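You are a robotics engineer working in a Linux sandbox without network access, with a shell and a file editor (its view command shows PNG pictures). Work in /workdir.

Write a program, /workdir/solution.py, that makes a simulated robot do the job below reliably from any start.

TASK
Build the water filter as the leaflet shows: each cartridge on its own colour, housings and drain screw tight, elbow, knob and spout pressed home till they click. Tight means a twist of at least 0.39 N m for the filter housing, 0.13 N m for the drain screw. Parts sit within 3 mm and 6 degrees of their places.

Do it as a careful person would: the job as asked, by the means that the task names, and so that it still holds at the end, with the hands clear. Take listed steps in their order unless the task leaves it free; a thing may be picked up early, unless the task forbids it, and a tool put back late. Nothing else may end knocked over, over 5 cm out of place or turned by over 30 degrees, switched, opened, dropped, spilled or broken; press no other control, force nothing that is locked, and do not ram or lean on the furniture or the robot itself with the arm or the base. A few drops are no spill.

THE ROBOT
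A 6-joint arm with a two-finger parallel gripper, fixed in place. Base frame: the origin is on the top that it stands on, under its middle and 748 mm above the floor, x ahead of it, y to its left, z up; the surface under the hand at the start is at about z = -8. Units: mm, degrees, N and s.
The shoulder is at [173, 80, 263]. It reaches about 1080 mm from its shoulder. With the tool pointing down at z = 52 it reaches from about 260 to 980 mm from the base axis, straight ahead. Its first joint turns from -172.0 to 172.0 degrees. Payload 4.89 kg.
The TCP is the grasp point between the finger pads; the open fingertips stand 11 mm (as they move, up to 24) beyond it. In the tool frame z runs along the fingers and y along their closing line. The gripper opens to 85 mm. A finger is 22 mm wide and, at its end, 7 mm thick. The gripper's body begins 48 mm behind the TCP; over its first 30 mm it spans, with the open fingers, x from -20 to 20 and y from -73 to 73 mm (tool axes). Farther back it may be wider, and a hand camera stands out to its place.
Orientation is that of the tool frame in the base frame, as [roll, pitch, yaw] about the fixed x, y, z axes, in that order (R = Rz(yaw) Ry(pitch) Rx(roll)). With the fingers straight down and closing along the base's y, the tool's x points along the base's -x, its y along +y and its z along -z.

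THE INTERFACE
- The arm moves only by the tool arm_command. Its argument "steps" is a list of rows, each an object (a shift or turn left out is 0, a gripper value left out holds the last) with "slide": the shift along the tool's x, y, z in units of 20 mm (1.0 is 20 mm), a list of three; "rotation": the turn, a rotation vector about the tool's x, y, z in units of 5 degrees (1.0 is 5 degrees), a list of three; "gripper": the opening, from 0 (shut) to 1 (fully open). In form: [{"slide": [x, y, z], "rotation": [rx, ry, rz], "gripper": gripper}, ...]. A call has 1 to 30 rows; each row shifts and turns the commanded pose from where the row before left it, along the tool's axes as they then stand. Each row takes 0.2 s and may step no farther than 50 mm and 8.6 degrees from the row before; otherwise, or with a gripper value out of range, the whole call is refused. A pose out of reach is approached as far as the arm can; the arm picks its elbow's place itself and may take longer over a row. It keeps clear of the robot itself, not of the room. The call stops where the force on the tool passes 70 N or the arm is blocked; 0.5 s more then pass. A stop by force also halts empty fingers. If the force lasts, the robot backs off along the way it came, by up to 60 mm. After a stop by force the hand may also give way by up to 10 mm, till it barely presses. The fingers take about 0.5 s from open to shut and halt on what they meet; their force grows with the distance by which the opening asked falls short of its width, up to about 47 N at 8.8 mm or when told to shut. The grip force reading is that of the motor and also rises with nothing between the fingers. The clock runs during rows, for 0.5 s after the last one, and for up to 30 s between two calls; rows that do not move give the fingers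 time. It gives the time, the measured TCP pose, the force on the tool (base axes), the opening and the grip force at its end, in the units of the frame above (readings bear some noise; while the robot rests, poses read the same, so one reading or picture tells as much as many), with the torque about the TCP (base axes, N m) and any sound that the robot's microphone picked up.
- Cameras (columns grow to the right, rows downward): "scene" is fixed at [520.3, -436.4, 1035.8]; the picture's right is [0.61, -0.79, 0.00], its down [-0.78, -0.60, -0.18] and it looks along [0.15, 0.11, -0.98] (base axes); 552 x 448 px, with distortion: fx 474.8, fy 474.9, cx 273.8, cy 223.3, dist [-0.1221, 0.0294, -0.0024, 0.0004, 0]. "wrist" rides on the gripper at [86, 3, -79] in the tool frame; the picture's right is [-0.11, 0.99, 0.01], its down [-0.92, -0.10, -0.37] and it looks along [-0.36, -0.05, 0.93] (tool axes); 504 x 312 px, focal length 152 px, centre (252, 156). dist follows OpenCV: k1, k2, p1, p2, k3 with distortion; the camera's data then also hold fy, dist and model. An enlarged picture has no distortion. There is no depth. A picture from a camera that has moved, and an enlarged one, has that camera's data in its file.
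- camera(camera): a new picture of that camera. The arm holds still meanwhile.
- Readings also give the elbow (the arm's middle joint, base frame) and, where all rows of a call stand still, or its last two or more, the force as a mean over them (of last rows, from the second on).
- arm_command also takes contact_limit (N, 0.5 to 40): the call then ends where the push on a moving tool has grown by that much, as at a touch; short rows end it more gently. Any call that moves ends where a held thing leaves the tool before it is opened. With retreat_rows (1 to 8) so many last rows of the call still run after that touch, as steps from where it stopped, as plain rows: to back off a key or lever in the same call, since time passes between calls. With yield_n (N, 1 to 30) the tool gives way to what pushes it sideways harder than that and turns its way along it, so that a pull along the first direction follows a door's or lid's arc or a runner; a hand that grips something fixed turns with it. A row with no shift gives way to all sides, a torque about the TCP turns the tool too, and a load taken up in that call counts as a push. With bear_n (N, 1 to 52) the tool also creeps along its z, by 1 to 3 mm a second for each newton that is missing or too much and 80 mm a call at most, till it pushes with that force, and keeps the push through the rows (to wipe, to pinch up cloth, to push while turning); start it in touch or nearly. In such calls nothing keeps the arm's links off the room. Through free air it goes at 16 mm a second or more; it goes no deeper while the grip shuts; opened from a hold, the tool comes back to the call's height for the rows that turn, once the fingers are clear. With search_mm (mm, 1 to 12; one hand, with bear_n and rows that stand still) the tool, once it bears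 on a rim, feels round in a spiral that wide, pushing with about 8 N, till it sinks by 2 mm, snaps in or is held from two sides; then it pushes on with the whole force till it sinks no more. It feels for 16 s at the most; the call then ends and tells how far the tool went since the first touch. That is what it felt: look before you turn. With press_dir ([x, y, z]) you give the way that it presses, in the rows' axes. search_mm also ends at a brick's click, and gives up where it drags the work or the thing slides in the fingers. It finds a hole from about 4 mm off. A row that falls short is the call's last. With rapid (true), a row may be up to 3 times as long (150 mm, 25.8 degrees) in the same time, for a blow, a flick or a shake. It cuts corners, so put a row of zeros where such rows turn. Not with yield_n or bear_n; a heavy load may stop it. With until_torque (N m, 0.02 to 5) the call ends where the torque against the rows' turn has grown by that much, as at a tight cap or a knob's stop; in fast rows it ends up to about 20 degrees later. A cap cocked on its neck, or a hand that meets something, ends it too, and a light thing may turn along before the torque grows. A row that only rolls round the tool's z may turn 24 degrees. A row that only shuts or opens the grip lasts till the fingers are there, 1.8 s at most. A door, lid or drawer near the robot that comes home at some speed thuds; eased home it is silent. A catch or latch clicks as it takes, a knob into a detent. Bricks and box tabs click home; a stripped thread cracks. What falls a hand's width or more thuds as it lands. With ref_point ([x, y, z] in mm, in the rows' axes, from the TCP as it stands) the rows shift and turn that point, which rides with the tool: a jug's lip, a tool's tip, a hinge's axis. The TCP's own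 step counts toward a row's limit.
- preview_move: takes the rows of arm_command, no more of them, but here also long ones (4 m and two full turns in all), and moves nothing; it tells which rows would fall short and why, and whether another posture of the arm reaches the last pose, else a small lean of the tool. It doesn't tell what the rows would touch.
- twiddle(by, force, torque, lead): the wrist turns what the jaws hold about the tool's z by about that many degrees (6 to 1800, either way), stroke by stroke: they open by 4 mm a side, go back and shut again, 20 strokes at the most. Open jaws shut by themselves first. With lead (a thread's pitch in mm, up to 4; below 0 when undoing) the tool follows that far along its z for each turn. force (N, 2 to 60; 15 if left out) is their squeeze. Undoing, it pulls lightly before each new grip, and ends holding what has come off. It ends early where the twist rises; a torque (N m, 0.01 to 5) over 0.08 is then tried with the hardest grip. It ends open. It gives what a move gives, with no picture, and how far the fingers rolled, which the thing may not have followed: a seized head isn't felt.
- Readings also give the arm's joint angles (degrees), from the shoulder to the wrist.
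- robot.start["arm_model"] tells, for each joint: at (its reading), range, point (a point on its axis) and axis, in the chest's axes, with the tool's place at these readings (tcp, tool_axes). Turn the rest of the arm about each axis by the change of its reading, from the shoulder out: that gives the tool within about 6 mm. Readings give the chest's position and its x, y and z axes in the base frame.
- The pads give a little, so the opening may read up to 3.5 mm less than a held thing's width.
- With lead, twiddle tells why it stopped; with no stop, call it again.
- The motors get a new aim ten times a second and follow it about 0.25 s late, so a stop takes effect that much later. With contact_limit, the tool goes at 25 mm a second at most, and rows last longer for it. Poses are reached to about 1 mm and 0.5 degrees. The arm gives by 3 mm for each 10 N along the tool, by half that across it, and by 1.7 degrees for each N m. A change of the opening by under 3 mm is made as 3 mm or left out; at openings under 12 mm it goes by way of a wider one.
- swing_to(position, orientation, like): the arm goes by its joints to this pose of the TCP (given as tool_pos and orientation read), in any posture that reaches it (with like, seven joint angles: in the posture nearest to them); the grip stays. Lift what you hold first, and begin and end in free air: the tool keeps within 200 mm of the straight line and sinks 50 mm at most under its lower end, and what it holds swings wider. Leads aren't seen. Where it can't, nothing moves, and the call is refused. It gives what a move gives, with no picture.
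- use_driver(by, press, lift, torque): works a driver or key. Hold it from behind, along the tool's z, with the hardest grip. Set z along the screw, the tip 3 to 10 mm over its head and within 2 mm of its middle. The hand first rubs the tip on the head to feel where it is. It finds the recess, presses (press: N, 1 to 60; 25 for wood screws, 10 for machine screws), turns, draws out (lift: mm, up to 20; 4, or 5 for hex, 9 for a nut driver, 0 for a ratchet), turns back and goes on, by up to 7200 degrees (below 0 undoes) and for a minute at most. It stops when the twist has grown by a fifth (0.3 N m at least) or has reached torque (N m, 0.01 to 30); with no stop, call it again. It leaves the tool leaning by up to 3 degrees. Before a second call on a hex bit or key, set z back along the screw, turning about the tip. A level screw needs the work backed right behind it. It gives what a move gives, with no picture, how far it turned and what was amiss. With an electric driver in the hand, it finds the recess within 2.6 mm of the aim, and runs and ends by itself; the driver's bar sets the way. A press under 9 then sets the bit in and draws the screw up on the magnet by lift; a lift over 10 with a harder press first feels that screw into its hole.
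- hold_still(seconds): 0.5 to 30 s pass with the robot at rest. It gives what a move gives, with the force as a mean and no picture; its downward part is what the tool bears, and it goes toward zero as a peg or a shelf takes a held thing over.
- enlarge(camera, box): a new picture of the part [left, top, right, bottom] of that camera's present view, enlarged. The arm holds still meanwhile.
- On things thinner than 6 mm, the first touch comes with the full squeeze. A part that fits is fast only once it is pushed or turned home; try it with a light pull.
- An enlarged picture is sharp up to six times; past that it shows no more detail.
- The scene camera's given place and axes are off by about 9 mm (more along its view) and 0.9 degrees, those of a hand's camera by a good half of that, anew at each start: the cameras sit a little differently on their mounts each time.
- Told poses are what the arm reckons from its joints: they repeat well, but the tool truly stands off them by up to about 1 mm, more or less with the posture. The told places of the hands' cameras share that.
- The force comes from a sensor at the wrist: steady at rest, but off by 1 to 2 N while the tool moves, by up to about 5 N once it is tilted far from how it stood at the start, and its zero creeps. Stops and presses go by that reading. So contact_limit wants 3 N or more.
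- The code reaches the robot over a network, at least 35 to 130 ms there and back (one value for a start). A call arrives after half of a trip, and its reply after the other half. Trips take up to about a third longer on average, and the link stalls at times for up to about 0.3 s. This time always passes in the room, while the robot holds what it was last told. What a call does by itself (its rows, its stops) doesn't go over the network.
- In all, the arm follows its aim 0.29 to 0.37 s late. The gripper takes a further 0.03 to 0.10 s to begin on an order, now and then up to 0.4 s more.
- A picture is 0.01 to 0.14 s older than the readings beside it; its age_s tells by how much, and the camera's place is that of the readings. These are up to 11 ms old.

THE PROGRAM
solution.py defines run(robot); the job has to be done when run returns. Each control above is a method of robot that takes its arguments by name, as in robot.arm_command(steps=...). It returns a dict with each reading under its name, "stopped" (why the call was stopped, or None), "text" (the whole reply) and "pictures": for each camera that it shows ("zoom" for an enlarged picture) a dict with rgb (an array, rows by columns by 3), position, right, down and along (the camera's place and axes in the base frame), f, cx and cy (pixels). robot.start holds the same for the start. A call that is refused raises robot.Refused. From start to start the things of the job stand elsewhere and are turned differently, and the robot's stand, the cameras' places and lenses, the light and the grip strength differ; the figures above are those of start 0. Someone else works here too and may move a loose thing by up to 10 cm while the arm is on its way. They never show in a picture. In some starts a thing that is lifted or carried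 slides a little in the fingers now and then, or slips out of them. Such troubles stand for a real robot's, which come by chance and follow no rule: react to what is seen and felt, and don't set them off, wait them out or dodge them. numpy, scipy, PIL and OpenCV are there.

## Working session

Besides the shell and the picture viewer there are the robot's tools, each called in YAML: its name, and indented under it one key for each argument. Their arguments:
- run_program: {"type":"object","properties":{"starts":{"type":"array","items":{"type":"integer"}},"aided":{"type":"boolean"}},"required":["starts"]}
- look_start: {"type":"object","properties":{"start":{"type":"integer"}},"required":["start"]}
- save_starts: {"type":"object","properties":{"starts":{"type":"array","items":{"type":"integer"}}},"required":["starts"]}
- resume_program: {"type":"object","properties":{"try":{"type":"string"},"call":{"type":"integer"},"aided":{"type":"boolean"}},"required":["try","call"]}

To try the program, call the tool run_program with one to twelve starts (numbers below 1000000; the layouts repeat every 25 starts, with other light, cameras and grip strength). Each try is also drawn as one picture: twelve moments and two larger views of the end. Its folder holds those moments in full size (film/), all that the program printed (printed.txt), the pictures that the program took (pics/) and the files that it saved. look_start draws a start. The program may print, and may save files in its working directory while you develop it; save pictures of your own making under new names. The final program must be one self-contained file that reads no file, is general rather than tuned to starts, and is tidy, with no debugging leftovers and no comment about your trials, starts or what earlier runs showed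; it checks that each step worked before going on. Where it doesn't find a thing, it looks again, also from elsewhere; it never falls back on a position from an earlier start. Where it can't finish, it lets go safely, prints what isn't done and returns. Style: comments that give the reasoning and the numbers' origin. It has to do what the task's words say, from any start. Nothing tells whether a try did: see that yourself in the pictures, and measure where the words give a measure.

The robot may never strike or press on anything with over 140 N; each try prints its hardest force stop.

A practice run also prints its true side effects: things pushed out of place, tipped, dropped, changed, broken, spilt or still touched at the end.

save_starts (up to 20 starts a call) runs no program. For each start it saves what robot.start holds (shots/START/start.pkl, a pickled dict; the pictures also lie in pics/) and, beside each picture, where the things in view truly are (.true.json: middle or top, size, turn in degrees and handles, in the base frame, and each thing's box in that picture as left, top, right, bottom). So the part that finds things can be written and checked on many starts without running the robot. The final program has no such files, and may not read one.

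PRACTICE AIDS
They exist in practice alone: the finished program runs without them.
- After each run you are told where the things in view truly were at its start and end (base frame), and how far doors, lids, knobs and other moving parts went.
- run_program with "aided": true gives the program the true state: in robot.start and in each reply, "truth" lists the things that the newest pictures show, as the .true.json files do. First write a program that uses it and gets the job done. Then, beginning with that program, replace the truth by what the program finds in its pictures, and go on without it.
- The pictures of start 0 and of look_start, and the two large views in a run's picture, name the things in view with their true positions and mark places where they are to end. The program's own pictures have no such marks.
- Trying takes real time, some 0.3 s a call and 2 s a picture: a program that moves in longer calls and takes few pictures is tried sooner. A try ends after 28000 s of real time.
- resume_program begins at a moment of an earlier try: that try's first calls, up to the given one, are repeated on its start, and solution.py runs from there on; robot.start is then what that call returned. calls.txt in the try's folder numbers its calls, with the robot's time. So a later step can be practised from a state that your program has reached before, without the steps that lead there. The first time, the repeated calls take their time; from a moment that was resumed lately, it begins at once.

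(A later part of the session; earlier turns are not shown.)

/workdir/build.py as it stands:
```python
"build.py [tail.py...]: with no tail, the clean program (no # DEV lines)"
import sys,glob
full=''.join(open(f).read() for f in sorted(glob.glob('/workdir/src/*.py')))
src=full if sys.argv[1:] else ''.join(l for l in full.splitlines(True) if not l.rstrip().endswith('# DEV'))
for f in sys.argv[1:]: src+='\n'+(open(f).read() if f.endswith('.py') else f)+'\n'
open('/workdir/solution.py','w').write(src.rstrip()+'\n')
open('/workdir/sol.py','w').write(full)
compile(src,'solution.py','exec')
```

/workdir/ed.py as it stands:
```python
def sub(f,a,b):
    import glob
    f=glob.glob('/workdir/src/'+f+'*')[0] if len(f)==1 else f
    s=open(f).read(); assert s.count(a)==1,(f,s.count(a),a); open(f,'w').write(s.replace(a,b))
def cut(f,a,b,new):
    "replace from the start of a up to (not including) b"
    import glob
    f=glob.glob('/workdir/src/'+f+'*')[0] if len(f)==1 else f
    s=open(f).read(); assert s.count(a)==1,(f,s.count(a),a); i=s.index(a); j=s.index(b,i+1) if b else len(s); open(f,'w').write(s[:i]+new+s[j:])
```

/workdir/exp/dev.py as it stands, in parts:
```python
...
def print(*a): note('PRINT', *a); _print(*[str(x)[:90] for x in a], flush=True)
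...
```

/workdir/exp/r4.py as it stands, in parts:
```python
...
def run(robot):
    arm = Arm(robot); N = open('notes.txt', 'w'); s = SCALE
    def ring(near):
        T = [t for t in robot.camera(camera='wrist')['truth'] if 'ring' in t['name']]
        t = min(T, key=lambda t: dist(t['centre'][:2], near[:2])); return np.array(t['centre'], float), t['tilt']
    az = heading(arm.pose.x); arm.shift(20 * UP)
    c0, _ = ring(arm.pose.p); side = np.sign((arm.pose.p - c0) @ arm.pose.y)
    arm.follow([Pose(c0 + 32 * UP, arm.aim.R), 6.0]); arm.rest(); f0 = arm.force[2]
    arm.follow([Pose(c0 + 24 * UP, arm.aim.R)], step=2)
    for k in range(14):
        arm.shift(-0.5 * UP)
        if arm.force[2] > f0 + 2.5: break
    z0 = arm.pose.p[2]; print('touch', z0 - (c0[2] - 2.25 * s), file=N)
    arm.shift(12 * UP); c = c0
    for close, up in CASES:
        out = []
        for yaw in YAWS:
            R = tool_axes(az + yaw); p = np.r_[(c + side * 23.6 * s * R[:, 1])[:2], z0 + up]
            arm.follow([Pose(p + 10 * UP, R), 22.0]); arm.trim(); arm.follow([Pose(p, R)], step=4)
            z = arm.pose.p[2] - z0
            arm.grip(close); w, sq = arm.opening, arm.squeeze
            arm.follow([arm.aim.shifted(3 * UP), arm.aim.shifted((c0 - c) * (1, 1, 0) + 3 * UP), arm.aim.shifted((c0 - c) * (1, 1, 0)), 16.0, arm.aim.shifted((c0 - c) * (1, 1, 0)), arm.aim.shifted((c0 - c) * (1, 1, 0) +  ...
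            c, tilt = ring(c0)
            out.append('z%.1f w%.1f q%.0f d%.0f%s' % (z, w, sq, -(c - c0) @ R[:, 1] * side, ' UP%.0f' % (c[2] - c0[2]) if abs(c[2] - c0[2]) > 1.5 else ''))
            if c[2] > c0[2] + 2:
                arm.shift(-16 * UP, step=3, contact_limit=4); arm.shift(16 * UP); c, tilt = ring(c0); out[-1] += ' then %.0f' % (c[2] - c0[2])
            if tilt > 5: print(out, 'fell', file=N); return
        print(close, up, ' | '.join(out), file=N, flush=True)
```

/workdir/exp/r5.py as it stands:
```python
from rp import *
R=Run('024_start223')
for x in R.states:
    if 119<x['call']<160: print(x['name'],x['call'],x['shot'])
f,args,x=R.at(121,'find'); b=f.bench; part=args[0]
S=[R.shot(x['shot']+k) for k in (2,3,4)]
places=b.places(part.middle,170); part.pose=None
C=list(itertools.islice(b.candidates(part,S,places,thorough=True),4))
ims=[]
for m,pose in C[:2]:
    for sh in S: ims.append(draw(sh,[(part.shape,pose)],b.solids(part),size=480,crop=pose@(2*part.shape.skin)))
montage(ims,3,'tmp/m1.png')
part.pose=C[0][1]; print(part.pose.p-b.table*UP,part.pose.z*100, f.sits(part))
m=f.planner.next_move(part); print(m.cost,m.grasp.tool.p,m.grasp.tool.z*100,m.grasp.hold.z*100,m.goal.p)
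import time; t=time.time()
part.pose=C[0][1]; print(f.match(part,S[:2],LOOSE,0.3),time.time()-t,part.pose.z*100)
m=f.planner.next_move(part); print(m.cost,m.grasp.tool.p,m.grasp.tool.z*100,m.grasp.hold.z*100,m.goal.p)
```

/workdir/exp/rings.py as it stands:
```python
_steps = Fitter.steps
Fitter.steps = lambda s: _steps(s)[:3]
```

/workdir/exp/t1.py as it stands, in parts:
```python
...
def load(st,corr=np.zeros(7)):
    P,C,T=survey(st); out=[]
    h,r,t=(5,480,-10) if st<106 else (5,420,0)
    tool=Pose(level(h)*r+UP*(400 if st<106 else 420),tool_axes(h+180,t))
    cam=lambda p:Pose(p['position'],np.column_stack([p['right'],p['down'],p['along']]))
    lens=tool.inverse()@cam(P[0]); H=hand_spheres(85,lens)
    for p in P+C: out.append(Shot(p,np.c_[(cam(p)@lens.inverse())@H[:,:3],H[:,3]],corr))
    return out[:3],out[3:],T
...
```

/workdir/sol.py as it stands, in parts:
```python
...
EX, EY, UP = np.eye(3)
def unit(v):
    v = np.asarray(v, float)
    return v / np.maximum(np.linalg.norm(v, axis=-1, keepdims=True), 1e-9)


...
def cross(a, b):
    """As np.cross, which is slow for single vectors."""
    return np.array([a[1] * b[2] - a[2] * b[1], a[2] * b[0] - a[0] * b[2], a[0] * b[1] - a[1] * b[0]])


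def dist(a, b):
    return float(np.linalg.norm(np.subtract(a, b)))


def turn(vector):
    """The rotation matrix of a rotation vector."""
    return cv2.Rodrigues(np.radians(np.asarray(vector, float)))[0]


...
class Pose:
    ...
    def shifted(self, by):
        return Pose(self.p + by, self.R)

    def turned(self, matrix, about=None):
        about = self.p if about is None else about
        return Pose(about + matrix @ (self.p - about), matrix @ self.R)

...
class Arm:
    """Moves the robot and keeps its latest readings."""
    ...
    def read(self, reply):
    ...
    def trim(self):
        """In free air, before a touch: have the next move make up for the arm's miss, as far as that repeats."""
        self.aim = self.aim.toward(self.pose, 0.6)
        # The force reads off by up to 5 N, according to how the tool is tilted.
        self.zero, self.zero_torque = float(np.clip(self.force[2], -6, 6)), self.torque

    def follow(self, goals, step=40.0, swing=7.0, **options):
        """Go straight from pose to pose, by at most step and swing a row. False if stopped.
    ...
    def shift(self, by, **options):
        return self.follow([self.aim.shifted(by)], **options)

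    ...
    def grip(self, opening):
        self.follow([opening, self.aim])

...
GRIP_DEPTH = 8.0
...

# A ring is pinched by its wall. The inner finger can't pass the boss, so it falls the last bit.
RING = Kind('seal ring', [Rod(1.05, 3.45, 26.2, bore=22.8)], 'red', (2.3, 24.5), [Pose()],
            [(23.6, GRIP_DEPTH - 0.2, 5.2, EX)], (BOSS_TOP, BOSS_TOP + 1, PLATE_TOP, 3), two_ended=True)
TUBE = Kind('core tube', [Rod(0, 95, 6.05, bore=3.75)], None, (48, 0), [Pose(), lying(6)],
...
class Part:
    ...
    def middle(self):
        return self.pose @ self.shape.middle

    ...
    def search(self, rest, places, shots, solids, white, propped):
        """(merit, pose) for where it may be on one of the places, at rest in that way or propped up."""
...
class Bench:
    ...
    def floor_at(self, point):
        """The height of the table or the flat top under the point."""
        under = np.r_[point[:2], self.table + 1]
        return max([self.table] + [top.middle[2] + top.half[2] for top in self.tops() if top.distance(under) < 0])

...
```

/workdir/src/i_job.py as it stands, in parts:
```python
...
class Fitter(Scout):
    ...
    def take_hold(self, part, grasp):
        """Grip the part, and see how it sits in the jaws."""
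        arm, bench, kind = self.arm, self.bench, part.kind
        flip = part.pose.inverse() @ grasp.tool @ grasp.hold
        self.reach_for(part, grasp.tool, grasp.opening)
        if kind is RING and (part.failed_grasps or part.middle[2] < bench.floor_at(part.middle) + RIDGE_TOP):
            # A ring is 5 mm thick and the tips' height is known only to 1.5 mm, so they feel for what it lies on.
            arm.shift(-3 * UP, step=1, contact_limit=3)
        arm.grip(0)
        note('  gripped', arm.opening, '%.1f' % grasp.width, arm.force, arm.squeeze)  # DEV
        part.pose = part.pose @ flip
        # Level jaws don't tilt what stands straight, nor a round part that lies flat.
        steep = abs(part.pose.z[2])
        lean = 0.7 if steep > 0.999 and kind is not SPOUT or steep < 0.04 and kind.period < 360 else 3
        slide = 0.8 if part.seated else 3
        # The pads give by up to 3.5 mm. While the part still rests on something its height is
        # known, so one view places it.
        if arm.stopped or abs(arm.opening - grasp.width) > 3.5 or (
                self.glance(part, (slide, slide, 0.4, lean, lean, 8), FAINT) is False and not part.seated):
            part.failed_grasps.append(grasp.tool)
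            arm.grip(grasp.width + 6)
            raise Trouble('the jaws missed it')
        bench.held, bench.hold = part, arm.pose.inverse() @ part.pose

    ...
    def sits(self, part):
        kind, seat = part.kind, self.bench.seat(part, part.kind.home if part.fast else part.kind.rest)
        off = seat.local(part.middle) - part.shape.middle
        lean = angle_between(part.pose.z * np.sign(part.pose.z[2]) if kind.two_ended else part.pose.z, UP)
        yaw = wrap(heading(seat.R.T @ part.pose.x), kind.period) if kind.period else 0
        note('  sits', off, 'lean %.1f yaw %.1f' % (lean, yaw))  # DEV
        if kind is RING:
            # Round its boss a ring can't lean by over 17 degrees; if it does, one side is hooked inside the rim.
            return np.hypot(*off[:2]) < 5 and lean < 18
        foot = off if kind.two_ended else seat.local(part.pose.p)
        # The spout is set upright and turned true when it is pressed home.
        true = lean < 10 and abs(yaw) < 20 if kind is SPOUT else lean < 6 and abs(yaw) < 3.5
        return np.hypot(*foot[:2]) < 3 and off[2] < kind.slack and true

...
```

```bash
cd /workdir && cat runs/053*/notes.txt
```

```text
touch 23.9325
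4.3 0.3 z0.0 w6.1 q88 d-0 | z0.5 w6.1 q16 d-0 | z0.5 w6.1 q16 d-0 | z0.8 w6.1 q17 d-0 | z0.5 w6.1 q17 d1 | z0.3 w6.1 q17 d6 | z0.2 w5.7 q17 d1
4.3 -1.5 z-0.3 w5.7 q17 d4 | z-0.3 w6.1 q16 d-0 | z-1.2 w6.1 q16 d-0 | z-1.8 w6.1 q17 d-0 | z-1.4 w6.1 q16 d-1 | z-1.7 w6.1 q17 d-1 | z-1.6 w6.1 q16 d-0
0 0.3 z0.5 w6.1 q87 d-0 | z0.7 w6.1 q87 d2 UP13 then 0 | z0.6 w6.1 q87 d-0 | z0.2 w6.1 q87 d-0 | z-0.2 w6.1 q87 d-1 | z-0.2 w6.1 q87 d-1 | z0.1 w6.1 q87 d-0
4.3 1.5 z1.1 w6.1 q18 d-1 | z1.4 w6.1 q17 d5 UP12 then 0 | z1.3 w6.1 q17 d5 UP12 then 0 | z1.9 w6.1 q16 d-0 | z1.4 w6.1 q16 d-0 | z2.0 w6.1 q19 d-0 | z1.2 w6.1 q15 d-0
0 1.5 z1.0 w6.1 q88 d-0 | z1.6 w6.1 q87 d-0 | z1.1 w6.1 q87 d0 | z1.6 w6.1 q87 d-0 | z1.0 w5.7 q87 d-1 | z1.2 w6.1 q87 d-0 | z1.8 w6.1 q86 d1
```

```bash
cd /workdir; cat > exp/rg3.py <<'E'
import glob,re,sys,pickle,numpy as np
A=[]
for f in sorted(sum((glob.glob('runs/%s_*/notes.txt'%g) for g in sys.argv[1:]),[])):
    L=open(f).read()
    try: cal=pickle.load(open(f.replace('notes.txt','log.pkl'),'rb'))['cal']
    except Exception: continue
    s=cal[2]; m=re.search(r'PART 14.*?press 10 \[(.*?)\]',L,re.S)
    if not m: continue
    z=float(m[1].split()[2]); t=L[:L.index('PART 3')].count('tamped')
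    A.append((s,z-cal[0][2],f[5:17],t,cal[3]))
S,Z=np.array([a[:2] for a in A]).T; k=np.polyfit(S,Z,1); print(k)
for a in sorted(A,key=lambda a:a[1]-np.polyval(k,a[0])): print(a[2],'%.2f %.1f'%(a[0],a[1]-np.polyval(k,a[0])),a[3])
E
python3 exp/rg3.py 030 032 033 048
```

```text
[53.29687169 25.94582297]
033_start274 1.15 -1.1 0
048_start274 1.15 -1.0 0
033_start265 1.16 -0.6 0
032_start255 1.09 -0.5 4
033_start277 1.18 -0.3 0
032_start257 1.16 -0.2 0
030_start218 1.09 -0.1 0
030_start223 1.18 -0.1 2
030_start219 1.07 -0.0 1
048_start264 1.17 -0.0 0
032_start260 1.04 -0.0 0
033_start267 1.04 0.0 6
033_start271 1.09 0.0 1
032_start253 1.19 0.1 0
032_start263 1.13 0.1 0
033_start270 1.07 0.2 0
032_start258 1.05 0.2 0
030_start222 1.15 0.2 0
030_start211 1.20 0.2 0
033_start275 1.17 0.2 1
032_start254 1.16 0.3 0
032_start256 1.18 0.3 0
033_start276 1.20 0.3 0
030_start226 1.20 0.3 0
032_start259 1.08 0.3 0
030_start227 1.18 0.3 0
032_start262 1.04 0.4 0
048_start275 1.17 0.4 0
033_start266 1.18 0.4 0
```

```bash
cd /workdir && python3 - <<'E'
s=open('exp/r4.py').read()
open('exp/r5.py','w').write(s.replace("if tilt > 5: print(out, 'fell', file=N); return","if tilt > 8: print(out, 'fell', file=N); return"))
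E
python3 build.py exp/r5.py 'SCALE=1.09; YAWS=range(-10,11,4); CASES=[(4.3,2.0),(4.3,2.7),(4.3,3.3),(0,1.6),(0,2.2)]'
```

```text
(no output)
```

resume_program:
  try: "048_start255"
  call: 270
  aided: true

```text
start 255: the program ran to its end; ended at 514 s after 165 calls; force stops 7, the hardest at 70 N; side effects: the hand isn't clear of wf seal1; picture: runs/054_start255/film.png
truly, at the start (base frame, mm): filter base middle [661.0, -167.0, 21.0], turned -38.0 degrees; seal ring middle [524.0, -261.0, 13.0], turned 133.0 degrees; core tube middle [825.0, -447.0, 53.0], turned 62.0 degrees; sediment cartridge middle [473.0, -319.0, 42.0], turned -72.0 degrees; seal ring middle [604.0, -314.0, 13.0], turned -30.0 degrees; core tube middle [869.0, -394.0, 53.0], turned -6.0 degrees; carbon cartridge middle [439.0, -90.0, 42.0], turned 26.0 degrees; seal ring middle [678.0, -363.0, 13.0], turned 123.0 degrees; core tube middle [912.0, -342.0, 53.0], turned 39.0 degrees; resin cartridge middle [651.0, -22.0, 42.0], turned -99.0 degrees; filter housing middle [495.0, -13.0, 25.0], turned -128.0 degrees; filter housing middle [430.0, 122.0, 25.0], turned 105.0 degrees; filter housing middle [348.0, -251.0, 25.0], turned -132.0 degrees; inlet elbow middle [843.0, -228.0, 5.0], turned 99.0 degrees; drain screw middle [796.0, -131.0, 10.0], turned -18.0 degrees; flow knob middle [983.0, -367.0, 12.0], turned -151.0 degrees
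truly, at the end (base frame, mm): filter base middle [661.0, -167.0, 21.0], turned -38.0 degrees; seal ring middle [522.0, -261.0, 13.0], turned 132.0 degrees; core tube middle [825.0, -447.0, 53.0], turned 62.0 degrees; seal ring middle [695.0, -459.0, 0.0], turned -107.0 degrees; core tube middle [869.0, -394.0, 53.0], turned -6.0 degrees; carbon cartridge middle [439.0, -90.0, 42.0], turned 26.0 degrees; seal ring middle [674.0, -366.0, 13.0], turned 122.0 degrees; core tube middle [912.0, -342.0, 53.0], turned 39.0 degrees; resin cartridge middle [651.0, -22.0, 42.0], turned -99.0 degrees; filter housing middle [495.0, -13.0, 25.0], turned -128.0 degrees; filter housing middle [430.0, 122.0, 25.0], turned 105.0 degrees; filter housing middle [348.0, -251.0, 25.0], turned -132.0 degrees; inlet elbow middle [843.0, -228.0, 5.0], turned 99.0 degrees; drain screw middle [796.0, -131.0, 10.0], turned -18.0 degrees; flow knob middle [983.0, -367.0, 12.0], turned -151.0 degrees; filter spout middle [952.0, -262.0, 72.0], turned 95.0 degrees
```

```bash
cd /workdir && cat runs/054*/notes.txt
```

```text
touch 23.2525
4.3 2.0 z2.1 w0.0 q1 d-5 | z2.3 w4.8 q8 d-6 | z2.3 w2.9 q6 d-4 | z1.4 w5.5 q11 d-0 | z2.0 w5.9 q10 d1 | z2.7 w4.0 q0 d2
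4.3 2.7 z3.1 w6.4 q0 d3 | z3.1 w4.4 q0 d7 | z3.0 w4.0 q3 d15 | z3.2 w4.4 q0 d17 | z2.7 w3.5 q3 d17 | z3.1 w0.0 q1 d18
4.3 3.3 z2.9 w4.0 q0 d17 | z3.6 w4.0 q0 d18 | z3.4 w4.0 q0 d18 | z3.5 w4.0 q0 d18 | z3.0 w3.5 q0 d18 | z2.8 w3.5 q0 d17
0 1.6 z2.1 w0.0 q42 d16 | z2.7 w0.0 q41 d16 | z2.3 w0.0 q42 d16 | z1.2 w5.5 q50 d-1 | z2.2 w0.0 q42 d12 | z1.8 w5.5 q50 d0
0 2.2 z2.2 w0.0 q42 d1 | z1.7 w0.0 q42 d12 | z2.1 w0.0 q42 d13 | z3.0 w0.0 q42 d13 | z2.7 w0.0 q41 d12 | z2.9 w0.0 q42 d12
```

```bash
cd /workdir; grep -h " over " runs/052_start275/notes.txt runs/052_start220/notes.txt runs/052_start267/notes.txt; cat > exp/r6.py <<'E'
np.set_printoptions(precision=1, suppress=True, linewidth=200)
def run(robot):
    arm = Arm(robot)
    def ring():
        T = [t for t in robot.camera(camera='wrist')['truth'] if 'ring' in t['name']]
        t = min(T, key=lambda t: dist(t['centre'][:2], arm.pose.p[:2])); return np.array(t['centre'], float), t['tilt']
    c, _ = ring(); far = unit((c - arm.pose.p) * (1, 1, 0)); far = arm.pose.y * np.sign(far @ arm.pose.y)
    goal = arm.pose.turned(turn(DIP * cross(UP, far)), arm.pose @ (23 * UP))
    for h in (9, 6, 5):
        arm.follow([goal.shifted(h * UP)], step=3); arm.trim()
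    print(arm.pose.p - goal.p)
    arm.shift(-11 * UP, step=2, contact_limit=4); print(arm.pose.p - goal.p, arm.force, ring())
    arm.grip(16); print(ring())
    arm.shift(40 * UP); print(ring())
E
python3 build.py exp/r6.py 'DIP=6'
```

```text
111 #100   over [ 0.4 -0.5  1.8] 0.5
141 #129   over [-0.3  0.1  2.2] 0.4
172 #158   over [0.1 0.2 1.8] 1.3
200 #179   over [-0.4  0.   1.4] 1.3
226 #200   over [ 0.5 -0.2  1.8] 1.4
88 #90   over [-0.1 -0.3  1.9] 0.5
120 #119   over [ 0.4 -0.4  1.7] 0.8
183 #162   over [0.2 0.2 1.8] -0.1
212 #183   over [-0.3 -0.   2.2] 0.5
86 #89   over [ 0.2 -0.5  1.6] 0.3
114 #110   over [ 0.4 -0.6  1.9] 0.4
161 #142   over [ 0.2 -0.5  2. ] 0.4
```

resume_program:
  try: "052_start223"
  call: 113
  aided: true

```text
start 223: the program ran to its end; ended at 131 s after 10 calls; force stops 0; side effects: wf seal2 is still touched; picture: runs/055_start223/film.png
truly, at the start (base frame, mm): filter base middle [700.0, -149.0, 21.0], turned -35.0 degrees; seal ring middle [550.0, -195.0, 11.0], turned 108.0 degrees; core tube middle [806.0, -440.0, 56.0], turned 53.0 degrees; sediment cartridge middle [460.0, -380.0, 44.0], turned 66.0 degrees; seal ring middle [603.0, -266.0, 11.0], turned 131.0 degrees; core tube middle [853.0, -384.0, 56.0], turned 65.0 degrees; carbon cartridge middle [519.0, -89.0, 44.0], turned -14.0 degrees; seal ring middle [661.0, -329.0, 11.0], turned -57.0 degrees; core tube middle [900.0, -327.0, 56.0], turned 50.0 degrees; resin cartridge middle [565.0, 192.0, 44.0], turned 148.0 degrees; filter housing middle [577.0, 9.0, 25.0], turned -151.0 degrees; filter housing middle [417.0, -10.0, 25.0], turned 137.0 degrees; filter housing middle [376.0, -136.0, 25.0], turned -131.0 degrees; inlet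 elbow middle [978.0, -381.0, 4.0], turned -116.0 degrees; drain screw middle [862.0, -473.0, 9.0], turned -98.0 degrees; flow knob middle [935.0, -359.0, 11.0], turned -108.0 degrees
truly, at the end (base frame, mm): filter base middle [700.0, -149.0, 21.0], turned -35.0 degrees; seal ring middle [550.0, -195.0, 11.0], turned 108.0 degrees; core tube middle [806.0, -440.0, 56.0], turned 53.0 degrees; sediment cartridge middle [460.0, -380.0, 44.0], turned 66.0 degrees; seal ring middle [789.0, -177.0, 30.0], turned 145.0 degrees; core tube middle [853.0, -384.0, 56.0], turned 65.0 degrees; carbon cartridge middle [519.0, -89.0, 44.0], turned -14.0 degrees; seal ring middle [714.0, -133.0, 86.0], turned -25.0 degrees; core tube middle [900.0, -327.0, 56.0], turned 50.0 degrees; resin cartridge middle [565.0, 192.0, 44.0], turned 148.0 degrees; filter housing middle [577.0, 9.0, 25.0], turned -151.0 degrees; filter housing middle [417.0, -10.0, 25.0], turned 137.0 degrees; filter housing middle [376.0, -136.0, 25.0], turned -131.0 degrees; inlet elbow middle [978.0, -381.0, 4.0], turned -116.0 degrees; drain screw middle [862.0, -473.0, 9.0], turned -98.0 degrees; flow knob middle [935.0, -359.0, 11.0], turned -108.0 degrees
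[-0.2 -0.3  5.4]
[ 0.5 -0.5 -1.2] [-0.4 -0.2  1.1] (array([ 715., -127.,   46.]), 5)
(array([ 715., -130.,   45.]), 8)
(array([ 714., -133.,   86.]), 5)
```

resume_program:
  try: "052_start275"
  call: 100
  aided: true

```text
start 275: the program ran to its end; ended at 118 s after 10 calls; force stops 0; side effects: none; picture: runs/056_start275/film.png
truly, at the start (base frame, mm): filter base middle [732.0, -354.0, 17.0], turned -43.0 degrees; seal ring middle [530.0, -347.0, 7.0], turned 141.0 degrees; core tube middle [856.0, -679.0, 52.0], turned -34.0 degrees; sediment cartridge middle [529.0, -32.0, 40.0], turned -97.0 degrees; seal ring middle [577.0, -432.0, 7.0], turned 115.0 degrees; core tube middle [900.0, -621.0, 52.0], turned 95.0 degrees; carbon cartridge middle [466.0, -232.0, 40.0], turned 50.0 degrees; seal ring middle [634.0, -506.0, 7.0], turned 124.0 degrees; core tube middle [945.0, -563.0, 52.0], turned -8.0 degrees; resin cartridge middle [671.0, -160.0, 40.0], turned -80.0 degrees; filter housing middle [594.0, -202.0, 22.0], turned -141.0 degrees; filter housing middle [360.0, -251.0, 21.0], turned -91.0 degrees; filter housing middle [807.0, -218.0, 22.0], turned 110.0 degrees; inlet elbow middle [672.0, -593.0, 2.0], turned 66.0 degrees; drain screw middle [491.0, -467.0, 5.0], turned -41.0 degrees; flow knob middle [593.0, -673.0, 7.0], turned 101.0 degrees
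truly, at the end (base frame, mm): filter base middle [732.0, -354.0, 17.0], turned -43.0 degrees; seal ring middle [530.0, -347.0, 7.0], turned 141.0 degrees; core tube middle [856.0, -679.0, 52.0], turned -34.0 degrees; sediment cartridge middle [529.0, -32.0, 40.0], turned -97.0 degrees; seal ring middle [816.0, -395.0, 37.0], turned 130.0 degrees; core tube middle [900.0, -621.0, 52.0], turned 95.0 degrees; carbon cartridge middle [466.0, -232.0, 40.0], turned 50.0 degrees; seal ring middle [634.0, -506.0, 7.0], turned 124.0 degrees; core tube middle [945.0, -563.0, 52.0], turned -8.0 degrees; filter housing middle [594.0, -202.0, 22.0], turned -141.0 degrees; filter housing middle [360.0, -251.0, 21.0], turned -91.0 degrees; filter housing middle [807.0, -218.0, 22.0], turned 110.0 degrees; inlet elbow middle [672.0, -593.0, 2.0], turned 66.0 degrees; drain screw middle [491.0, -467.0, 5.0], turned -41.0 degrees; flow knob middle [593.0, -673.0, 7.0], turned 101.0 degrees; filter spout middle [984.0, -475.0, 72.0], turned 98.0 degrees
[0.2 0.3 4.7]
[ 0.5  0.5 -0.6] [-0.4 -0.1  0.7] (array([ 816., -395.,   44.]), 5)
(array([ 816., -395.,   37.]), 16)
(array([ 816., -395.,   37.]), 16)
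```

resume_program:
  try: "052_start220"
  call: 90
  aided: true

```text
start 220: the program ran to its end; ended at 95 s after 10 calls; force stops 0; side effects: none; picture: runs/057_start220/film.png
truly, at the start (base frame, mm): filter base middle [689.0, -111.0, 21.0], turned -46.0 degrees; seal ring middle [467.0, -180.0, 14.0], turned 142.0 degrees; core tube middle [797.0, -455.0, 53.0], turned -177.0 degrees; sediment cartridge middle [605.0, -458.0, 41.0], turned 173.0 degrees; seal ring middle [549.0, -222.0, 14.0], turned 161.0 degrees; core tube middle [851.0, -416.0, 53.0], turned -98.0 degrees; carbon cartridge middle [517.0, -350.0, 41.0], turned -77.0 degrees; seal ring middle [618.0, -262.0, 14.0], turned -21.0 degrees; core tube middle [904.0, -376.0, 53.0], turned 25.0 degrees; resin cartridge middle [379.0, -303.0, 41.0], turned -115.0 degrees; filter housing middle [525.0, 184.0, 25.0], turned 53.0 degrees; filter housing middle [415.0, -13.0, 25.0], turned -130.0 degrees; filter housing middle [315.0, -118.0, 25.0], turned -59.0 degrees; inlet elbow middle [893.0, -163.0, 5.0], turned -160.0 degrees; drain screw middle [760.0, -314.0, 10.0], turned 57.0 degrees; flow knob middle [991.0, -379.0, 12.0], turned -151.0 degrees
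truly, at the end (base frame, mm): filter base middle [689.0, -111.0, 21.0], turned -46.0 degrees; seal ring middle [466.0, -181.0, 14.0], turned 140.0 degrees; core tube middle [797.0, -455.0, 53.0], turned -177.0 degrees; sediment cartridge middle [605.0, -458.0, 41.0], turned 173.0 degrees; seal ring middle [547.0, -226.0, 14.0], turned 160.0 degrees; core tube middle [851.0, -416.0, 53.0], turned -98.0 degrees; carbon cartridge middle [517.0, -350.0, 41.0], turned -77.0 degrees; seal ring middle [764.0, -151.0, 39.0], turned -30.0 degrees; core tube middle [904.0, -376.0, 53.0], turned 25.0 degrees; resin cartridge middle [379.0, -303.0, 41.0], turned -115.0 degrees; filter housing middle [525.0, 184.0, 25.0], turned 53.0 degrees; filter housing middle [415.0, -13.0, 25.0], turned -130.0 degrees; filter housing middle [315.0, -118.0, 25.0], turned -59.0 degrees; inlet elbow middle [893.0, -163.0, 5.0], turned -160.0 degrees; drain screw middle [760.0, -314.0, 10.0], turned 57.0 degrees; flow knob middle [991.0, -379.0, 12.0], turned -151.0 degrees
[-0.4 -0.8  5.4]
[-0.5  0.1 -2.1] [-0.5  0.4  1.3] (array([ 763., -152.,   44.]), 6)
(array([ 764., -151.,   39.]), 19)
(array([ 764., -151.,   39.]), 19)
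```

```bash
cd /workdir; python3 - <<'E'
from ed import *
sub('c','''[(23.6, GRIP_DEPTH - 0.2, 5.2, EX)]''','''[(23.6, GRIP_DEPTH + 0.6, 5.2, EX)]''')
sub('c','''# A ring is pinched by its wall. The inner finger can't pass the boss, so it falls the last bit.
''','''# A ring is pinched by its wall, with the very tips: deeper down it wedges on the inner pad's corners.
# That finger can't pass the boss, so the ring falls the last bit.
''')
cut('i','''        if kind is RING and (part.failed_grasps or''','''        arm.grip(0)
''','''        if kind is RING:
            # The tips have to come within 2 mm of its underside, about as closely as their height is known.
            # So they go deeper after a miss, and on a flat top, where a miss would jam them, till they touch.
            deeper = 5 if part.middle[2] < bench.floor_at(part.middle) + 4 else 1.2 * len(part.failed_grasps)
            if deeper:
                arm.shift(-deeper * UP, step=1, contact_limit=3)
''')
E
sed -n 48,76p src/i_job.py; cat exp/drop.py
```

```text
        if abs(planned.z[2]) > 0.9 and part.kind.period < 360:
            motion = Pose(part.middle - planned @ part.shape.middle)
        if dist(motion @ tool.p, tool.p) > 6:
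            raise Trouble('it has shifted')
        self.arm.grip(opening)
        with blaming(part, tool):
            self.come_down([motion @ pose for pose in way[::-1]])

    def take_hold(self, part, grasp):
        """Grip the part, and see how it sits in the jaws."""
        arm, bench, kind = self.arm, self.bench, part.kind
        flip = part.pose.inverse() @ grasp.tool @ grasp.hold
        self.reach_for(part, grasp.tool, grasp.opening)
        if kind is RING:
            # The tips have to come within 2 mm of its underside, about as closely as their height is known.
            # So they go deeper after a miss, and on a flat top, where a miss would jam them, till they touch.
            deeper = 5 if part.middle[2] < bench.floor_at(part.middle) + 4 else 1.2 * len(part.failed_grasps)
            if deeper:
                arm.shift(-deeper * UP, step=1, contact_limit=3)
        arm.grip(0)
        note('  gripped', arm.opening, '%.1f' % grasp.width, arm.force, arm.squeeze)  # DEV
        part.pose = part.pose @ flip
        # Level jaws don't tilt what stands straight, nor a round part that lies flat.
        steep = abs(part.pose.z[2])
        lean = 0.7 if steep > 0.999 and kind is not SPOUT or steep < 0.04 and kind.period < 360 else 3
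        slide = 0.8 if part.seated else 3
        # The pads give by up to 3.5 mm. While the part still rests on something its height is
        # known, so one view places it.
        if arm.stopped or abs(arm.opening - grasp.width) > 3.5 or (
# dev only: fault injection to exercise the recovery code
_D = dict(armed=False, rng=None)
_cmd = Arm.command
def _command(s, rows, **o):
    if _D['armed'] and not o and len(rows) > 6:
        _D['armed'] = False; k = int(_D['rng'].integers(0, len(rows) - 2))
        note('DROP at row', k, 'of', len(rows))
        rows = [dict(r) for r in rows[:k + 3]]; rows[k]['gripper'] = min((s.opening + 12) / 85, 1)
        _cmd(s, rows); _cmd(s, [{}, {'gripper': 0}, {}]); s.stopped = 'the held thing left the tool'
        return
    _cmd(s, rows, **o)
Arm.command = _command
_ins = Fitter.insert
def _insert(s, part, goal):
    if _D['rng'] is None: _D['rng'] = np.random.default_rng(int(abs(s.bench.base.p[0]) * 1000))
    if not hasattr(part, 'dropped'):
        part.dropped = _D['armed'] = _D['rng'].random() < (0.45 if part.kind.entry != PORT_TOP else 0.9)
    try: _ins(s, part, goal)
    finally: _D['armed'] = False
Fitter.insert = _insert
_inst = Fitter.install
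def _install(s, part):
    if part.under and getattr(part.under, 'failed', False): part.under = None
    return True if part.seated and part.kind is not RING else _inst(s, part)
Fitter.install = _install
_work = Fitter.work_on
def _work_on(s, part, step):
    t = _S['t']; ok = _work(s, part, step)
    if step.__name__ != 'step': note('RESULT', part.kind.name, 'dropped' if getattr(part, 'dropped', 0) else 'plain', 'OK' if ok else 'FAILED', '%.0fs' % (_S['t'] - t), _true(part) if part.pose else '')
    part.failed = not ok
    if not ok and s.bench.held: s.stand_back()
    return True
Fitter.work_on = _work_on
```

```bash
cd /workdir && sed 's/(0.45 if part.kind.entry != PORT_TOP else 0.9)/2/' exp/drop.py > exp/drop2.py && python3 build.py exp/dev.py exp/rings.py exp/drop2.py
```

```text
(no output)
```

run_program:
  starts: [255,275,223,267]
  aided: true

```text
start 255: the program ran to its end; ended at 319 s after 269 calls; force stops 1, the hardest at 70 N; side effects: none; picture: runs/058_start255/film.png
truly, at the start (base frame, mm): filter base middle [661.0, -167.0, 21.0], turned -38.0 degrees; seal ring middle [524.0, -261.0, 13.0], turned 133.0 degrees; core tube middle [825.0, -447.0, 53.0], turned 62.0 degrees; sediment cartridge middle [473.0, -319.0, 42.0], turned -72.0 degrees; seal ring middle [604.0, -314.0, 13.0], turned -30.0 degrees; core tube middle [869.0, -394.0, 53.0], turned -6.0 degrees; carbon cartridge middle [439.0, -90.0, 42.0], turned 26.0 degrees; seal ring middle [678.0, -363.0, 13.0], turned 123.0 degrees; core tube middle [912.0, -342.0, 53.0], turned 39.0 degrees; resin cartridge middle [651.0, -22.0, 42.0], turned -99.0 degrees; filter housing middle [495.0, -13.0, 25.0], turned -128.0 degrees; filter housing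 middle [430.0, 122.0, 25.0], turned 105.0 degrees; filter housing middle [348.0, -251.0, 25.0], turned -132.0 degrees; inlet elbow middle [843.0, -228.0, 5.0], turned 99.0 degrees; drain screw middle [796.0, -131.0, 10.0], turned -18.0 degrees; flow knob middle [983.0, -367.0, 12.0], turned -151.0 degrees
truly, at the end (base frame, mm): filter base middle [661.0, -167.0, 21.0], turned -38.0 degrees; seal ring middle [610.0, -96.0, 29.0], turned -125.0 degrees; core tube middle [825.0, -447.0, 53.0], turned 62.0 degrees; sediment cartridge middle [473.0, -319.0, 42.0], turned -72.0 degrees; seal ring middle [741.0, -198.0, 29.0], turned -5.0 degrees; core tube middle [869.0, -394.0, 53.0], turned -6.0 degrees; carbon cartridge middle [439.0, -90.0, 42.0], turned 26.0 degrees; seal ring middle [676.0, -148.0, 29.0], turned -118.0 degrees; core tube middle [912.0, -342.0, 53.0], turned 39.0 degrees; resin cartridge middle [651.0, -22.0, 42.0], turned -99.0 degrees; filter housing middle [495.0, -13.0, 25.0], turned -128.0 degrees; filter housing middle [430.0, 122.0, 25.0], turned 105.0 degrees; filter housing middle [348.0, -251.0, 25.0], turned -132.0 degrees; inlet elbow middle [843.0, -228.0, 5.0], turned 99.0 degrees; drain screw middle [796.0, -131.0, 10.0], turned -18.0 degrees; flow knob middle [983.0, -367.0, 12.0], turned -151.0 degrees
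seal ring: the jaws missed it
seal ring: it has slipped out of the jaws
seal ring: it has slipped out of the jaws
seal ring: it has slipped out of the jaws
Not fitted: core tube, core tube, core tube, spout, orange cartridge, black cartridge, whi

start 275: the program ran to its end; ended at 330 s after 271 calls; force stops 0; side effects: none; picture: runs/058_start275/film.png
truly, at the start (base frame, mm): filter base middle [732.0, -354.0, 17.0], turned -43.0 degrees; seal ring middle [530.0, -347.0, 7.0], turned 141.0 degrees; core tube middle [856.0, -679.0, 52.0], turned -34.0 degrees; sediment cartridge middle [529.0, -32.0, 40.0], turned -97.0 degrees; seal ring middle [577.0, -432.0, 7.0], turned 115.0 degrees; core tube middle [900.0, -621.0, 52.0], turned 95.0 degrees; carbon cartridge middle [466.0, -232.0, 40.0], turned 50.0 degrees; seal ring middle [634.0, -506.0, 7.0], turned 124.0 degrees; core tube middle [945.0, -563.0, 52.0], turned -8.0 degrees; resin cartridge middle [671.0, -160.0, 40.0], turned -80.0 degrees; filter housing middle [594.0, -202.0, 22.0], turned -141.0 degrees; filter housing middle [360.0, -251.0, 21.0], turned -91.0 degrees; filter housing middle [807.0, -218.0, 22.0], turned 110.0 degrees; inlet elbow middle [672.0, -593.0, 2.0], turned 66.0 degrees; drain screw middle [491.0, -467.0, 5.0], turned -41.0 degrees; flow knob middle [593.0, -673.0, 7.0], turned 101.0 degrees
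truly, at the end (base frame, mm): filter base middle [732.0, -354.0, 17.0], turned -43.0 degrees; seal ring middle [750.0, -335.0, 26.0], turned 156.0 degrees; core tube middle [856.0, -679.0, 52.0], turned -34.0 degrees; sediment cartridge middle [529.0, -32.0, 40.0], turned -97.0 degrees; seal ring middle [815.0, -396.0, 26.0], turned 132.0 degrees; core tube middle [900.0, -621.0, 52.0], turned 95.0 degrees; carbon cartridge middle [466.0, -232.0, 40.0], turned 50.0 degrees; seal ring middle [685.0, -273.0, 26.0], turned 69.0 degrees; core tube middle [945.0, -563.0, 52.0], turned -8.0 degrees; resin cartridge middle [671.0, -160.0, 40.0], turned -80.0 degrees; filter housing middle [594.0, -202.0, 22.0], turned -141.0 degrees; filter housing middle [360.0, -251.0, 21.0], turned -91.0 degrees; filter housing middle [807.0, -218.0, 22.0], turned 110.0 degrees; inlet elbow middle [672.0, -593.0, 2.0], turned 66.0 degrees; drain screw middle [491.0, -467.0, 5.0], turned -41.0 degrees; flow knob middle [593.0, -673.0, 7.0], turned 101.0 degrees
seal ring: it has slipped out of the jaws
seal ring: it has slipped out of the jaws
seal ring: it has slipped out of the jaws
Not fitted: core tube, core tube, core tube, spout, orange cartridge, black cartridge, whi

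start 223: the program ran to its end; ended at 341 s after 268 calls; force stops 0; side effects: none; picture: runs/058_start223/film.png
truly, at the start (base frame, mm): filter base middle [700.0, -149.0, 21.0], turned -35.0 degrees; seal ring middle [550.0, -195.0, 11.0], turned 108.0 degrees; core tube middle [806.0, -440.0, 56.0], turned 53.0 degrees; sediment cartridge middle [460.0, -380.0, 44.0], turned 66.0 degrees; seal ring middle [603.0, -266.0, 11.0], turned 131.0 degrees; core tube middle [853.0, -384.0, 56.0], turned 65.0 degrees; carbon cartridge middle [519.0, -89.0, 44.0], turned -14.0 degrees; seal ring middle [661.0, -329.0, 11.0], turned -57.0 degrees; core tube middle [900.0, -327.0, 56.0], turned 50.0 degrees; resin cartridge middle [565.0, 192.0, 44.0], turned 148.0 degrees; filter housing middle [577.0, 9.0, 25.0], turned -151.0 degrees; filter housing middle [417.0, -10.0, 25.0], turned 137.0 degrees; filter housing middle [376.0, -136.0, 25.0], turned -131.0 degrees; inlet elbow middle [978.0, -381.0, 4.0], turned -116.0 degrees; drain screw middle [862.0, -473.0, 9.0], turned -98.0 degrees; flow knob middle [935.0, -359.0, 11.0], turned -108.0 degrees
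truly, at the end (base frame, mm): filter base middle [700.0, -149.0, 21.0], turned -35.0 degrees; seal ring middle [641.0, -77.0, 30.0], turned 123.0 degrees; core tube middle [806.0, -440.0, 56.0], turned 53.0 degrees; sediment cartridge middle [460.0, -380.0, 44.0], turned 66.0 degrees; seal ring middle [789.0, -177.0, 30.0], turned 119.0 degrees; core tube middle [853.0, -384.0, 56.0], turned 65.0 degrees; carbon cartridge middle [519.0, -89.0, 44.0], turned -14.0 degrees; seal ring middle [716.0, -127.0, 30.0], turned 3.0 degrees; core tube middle [900.0, -327.0, 56.0], turned 50.0 degrees; resin cartridge middle [565.0, 192.0, 44.0], turned 148.0 degrees; filter housing middle [577.0, 9.0, 25.0], turned -151.0 degrees; filter housing middle [417.0, -10.0, 25.0], turned 137.0 degrees; filter housing middle [376.0, -136.0, 25.0], turned -131.0 degrees; flow knob middle [935.0, -359.0, 11.0], turned -108.0 degrees; filter spout middle [944.0, -242.0, 76.0], turned 95.0 degrees
seal ring: it has slipped out of the jaws
seal ring: it has slipped out of the jaws
seal ring: it has slipped out of the jaws
seal ring: it has slipped out of the jaws
Not fitted: core tube, core tube, core tube, spout, orange cartridge, black cartridge, whi

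start 267: the program ran to its end; ended at 425 s after 374 calls; force stops 0; side effects: none; picture: runs/058_start267/film.png
truly, at the start (base frame, mm): filter base middle [597.0, -259.0, 16.0], turned 134.0 degrees; seal ring middle [468.0, -312.0, 9.0], turned -49.0 degrees; core tube middle [626.0, -621.0, 47.0], turned 146.0 degrees; sediment cartridge middle [535.0, -45.0, 37.0], turned 117.0 degrees; seal ring middle [490.0, -397.0, 9.0], turned 115.0 degrees; core tube middle [680.0, -586.0, 47.0], turned 54.0 degrees; carbon cartridge middle [611.0, -85.0, 37.0], turned -8.0 degrees; seal ring middle [524.0, -480.0, 9.0], turned -68.0 degrees; core tube middle [735.0, -551.0, 47.0], turned -13.0 degrees; resin cartridge middle [418.0, -77.0, 37.0], turned 48.0 degrees; filter housing middle [386.0, -191.0, 51.0], turned 122.0 degrees; filter housing middle [264.0, -342.0, 20.0], turned 87.0 degrees; filter housing middle [466.0, 67.0, 20.0], turned -67.0 degrees; inlet elbow middle [797.0, -269.0, 1.0], turned 88.0 degrees; drain screw middle [761.0, -637.0, 6.0], turned -76.0 degrees; flow knob middle [789.0, -597.0, 8.0], turned 122.0 degrees
truly, at the end (base frame, mm): filter base middle [597.0, -259.0, 16.0], turned 134.0 degrees; seal ring middle [525.0, -219.0, 24.0], turned -6.0 degrees; core tube middle [626.0, -621.0, 47.0], turned 146.0 degrees; sediment cartridge middle [535.0, -45.0, 37.0], turned 117.0 degrees; seal ring middle [635.0, -333.0, 24.0], turned 147.0 degrees; core tube middle [680.0, -586.0, 47.0], turned 54.0 degrees; carbon cartridge middle [611.0, -85.0, 37.0], turned -8.0 degrees; seal ring middle [580.0, -276.0, 24.0], turned -65.0 degrees; core tube middle [735.0, -551.0, 47.0], turned -13.0 degrees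; resin cartridge middle [418.0, -77.0, 37.0], turned 48.0 degrees; filter housing middle [386.0, -191.0, 51.0], turned 122.0 degrees; filter housing middle [264.0, -342.0, 20.0], turned 87.0 degrees; filter housing middle [466.0, 67.0, 20.0], turned -67.0 degrees; inlet elbow middle [797.0, -269.0, 1.0], turned 88.0 degrees; drain screw middle [761.0, -637.0, 6.0], turned -76.0 degrees; flow knob middle [789.0, -597.0, 8.0], turned 122.0 degrees
seal ring: it has slipped out of the jaws
seal ring: it doesn't come up
seal ring: it has slipped out of the jaws
seal ring: it has slipped out of the jaws
Not fitted: core tube, core tube, core tube, spout, orange cartridge, black cartridge, whi
```

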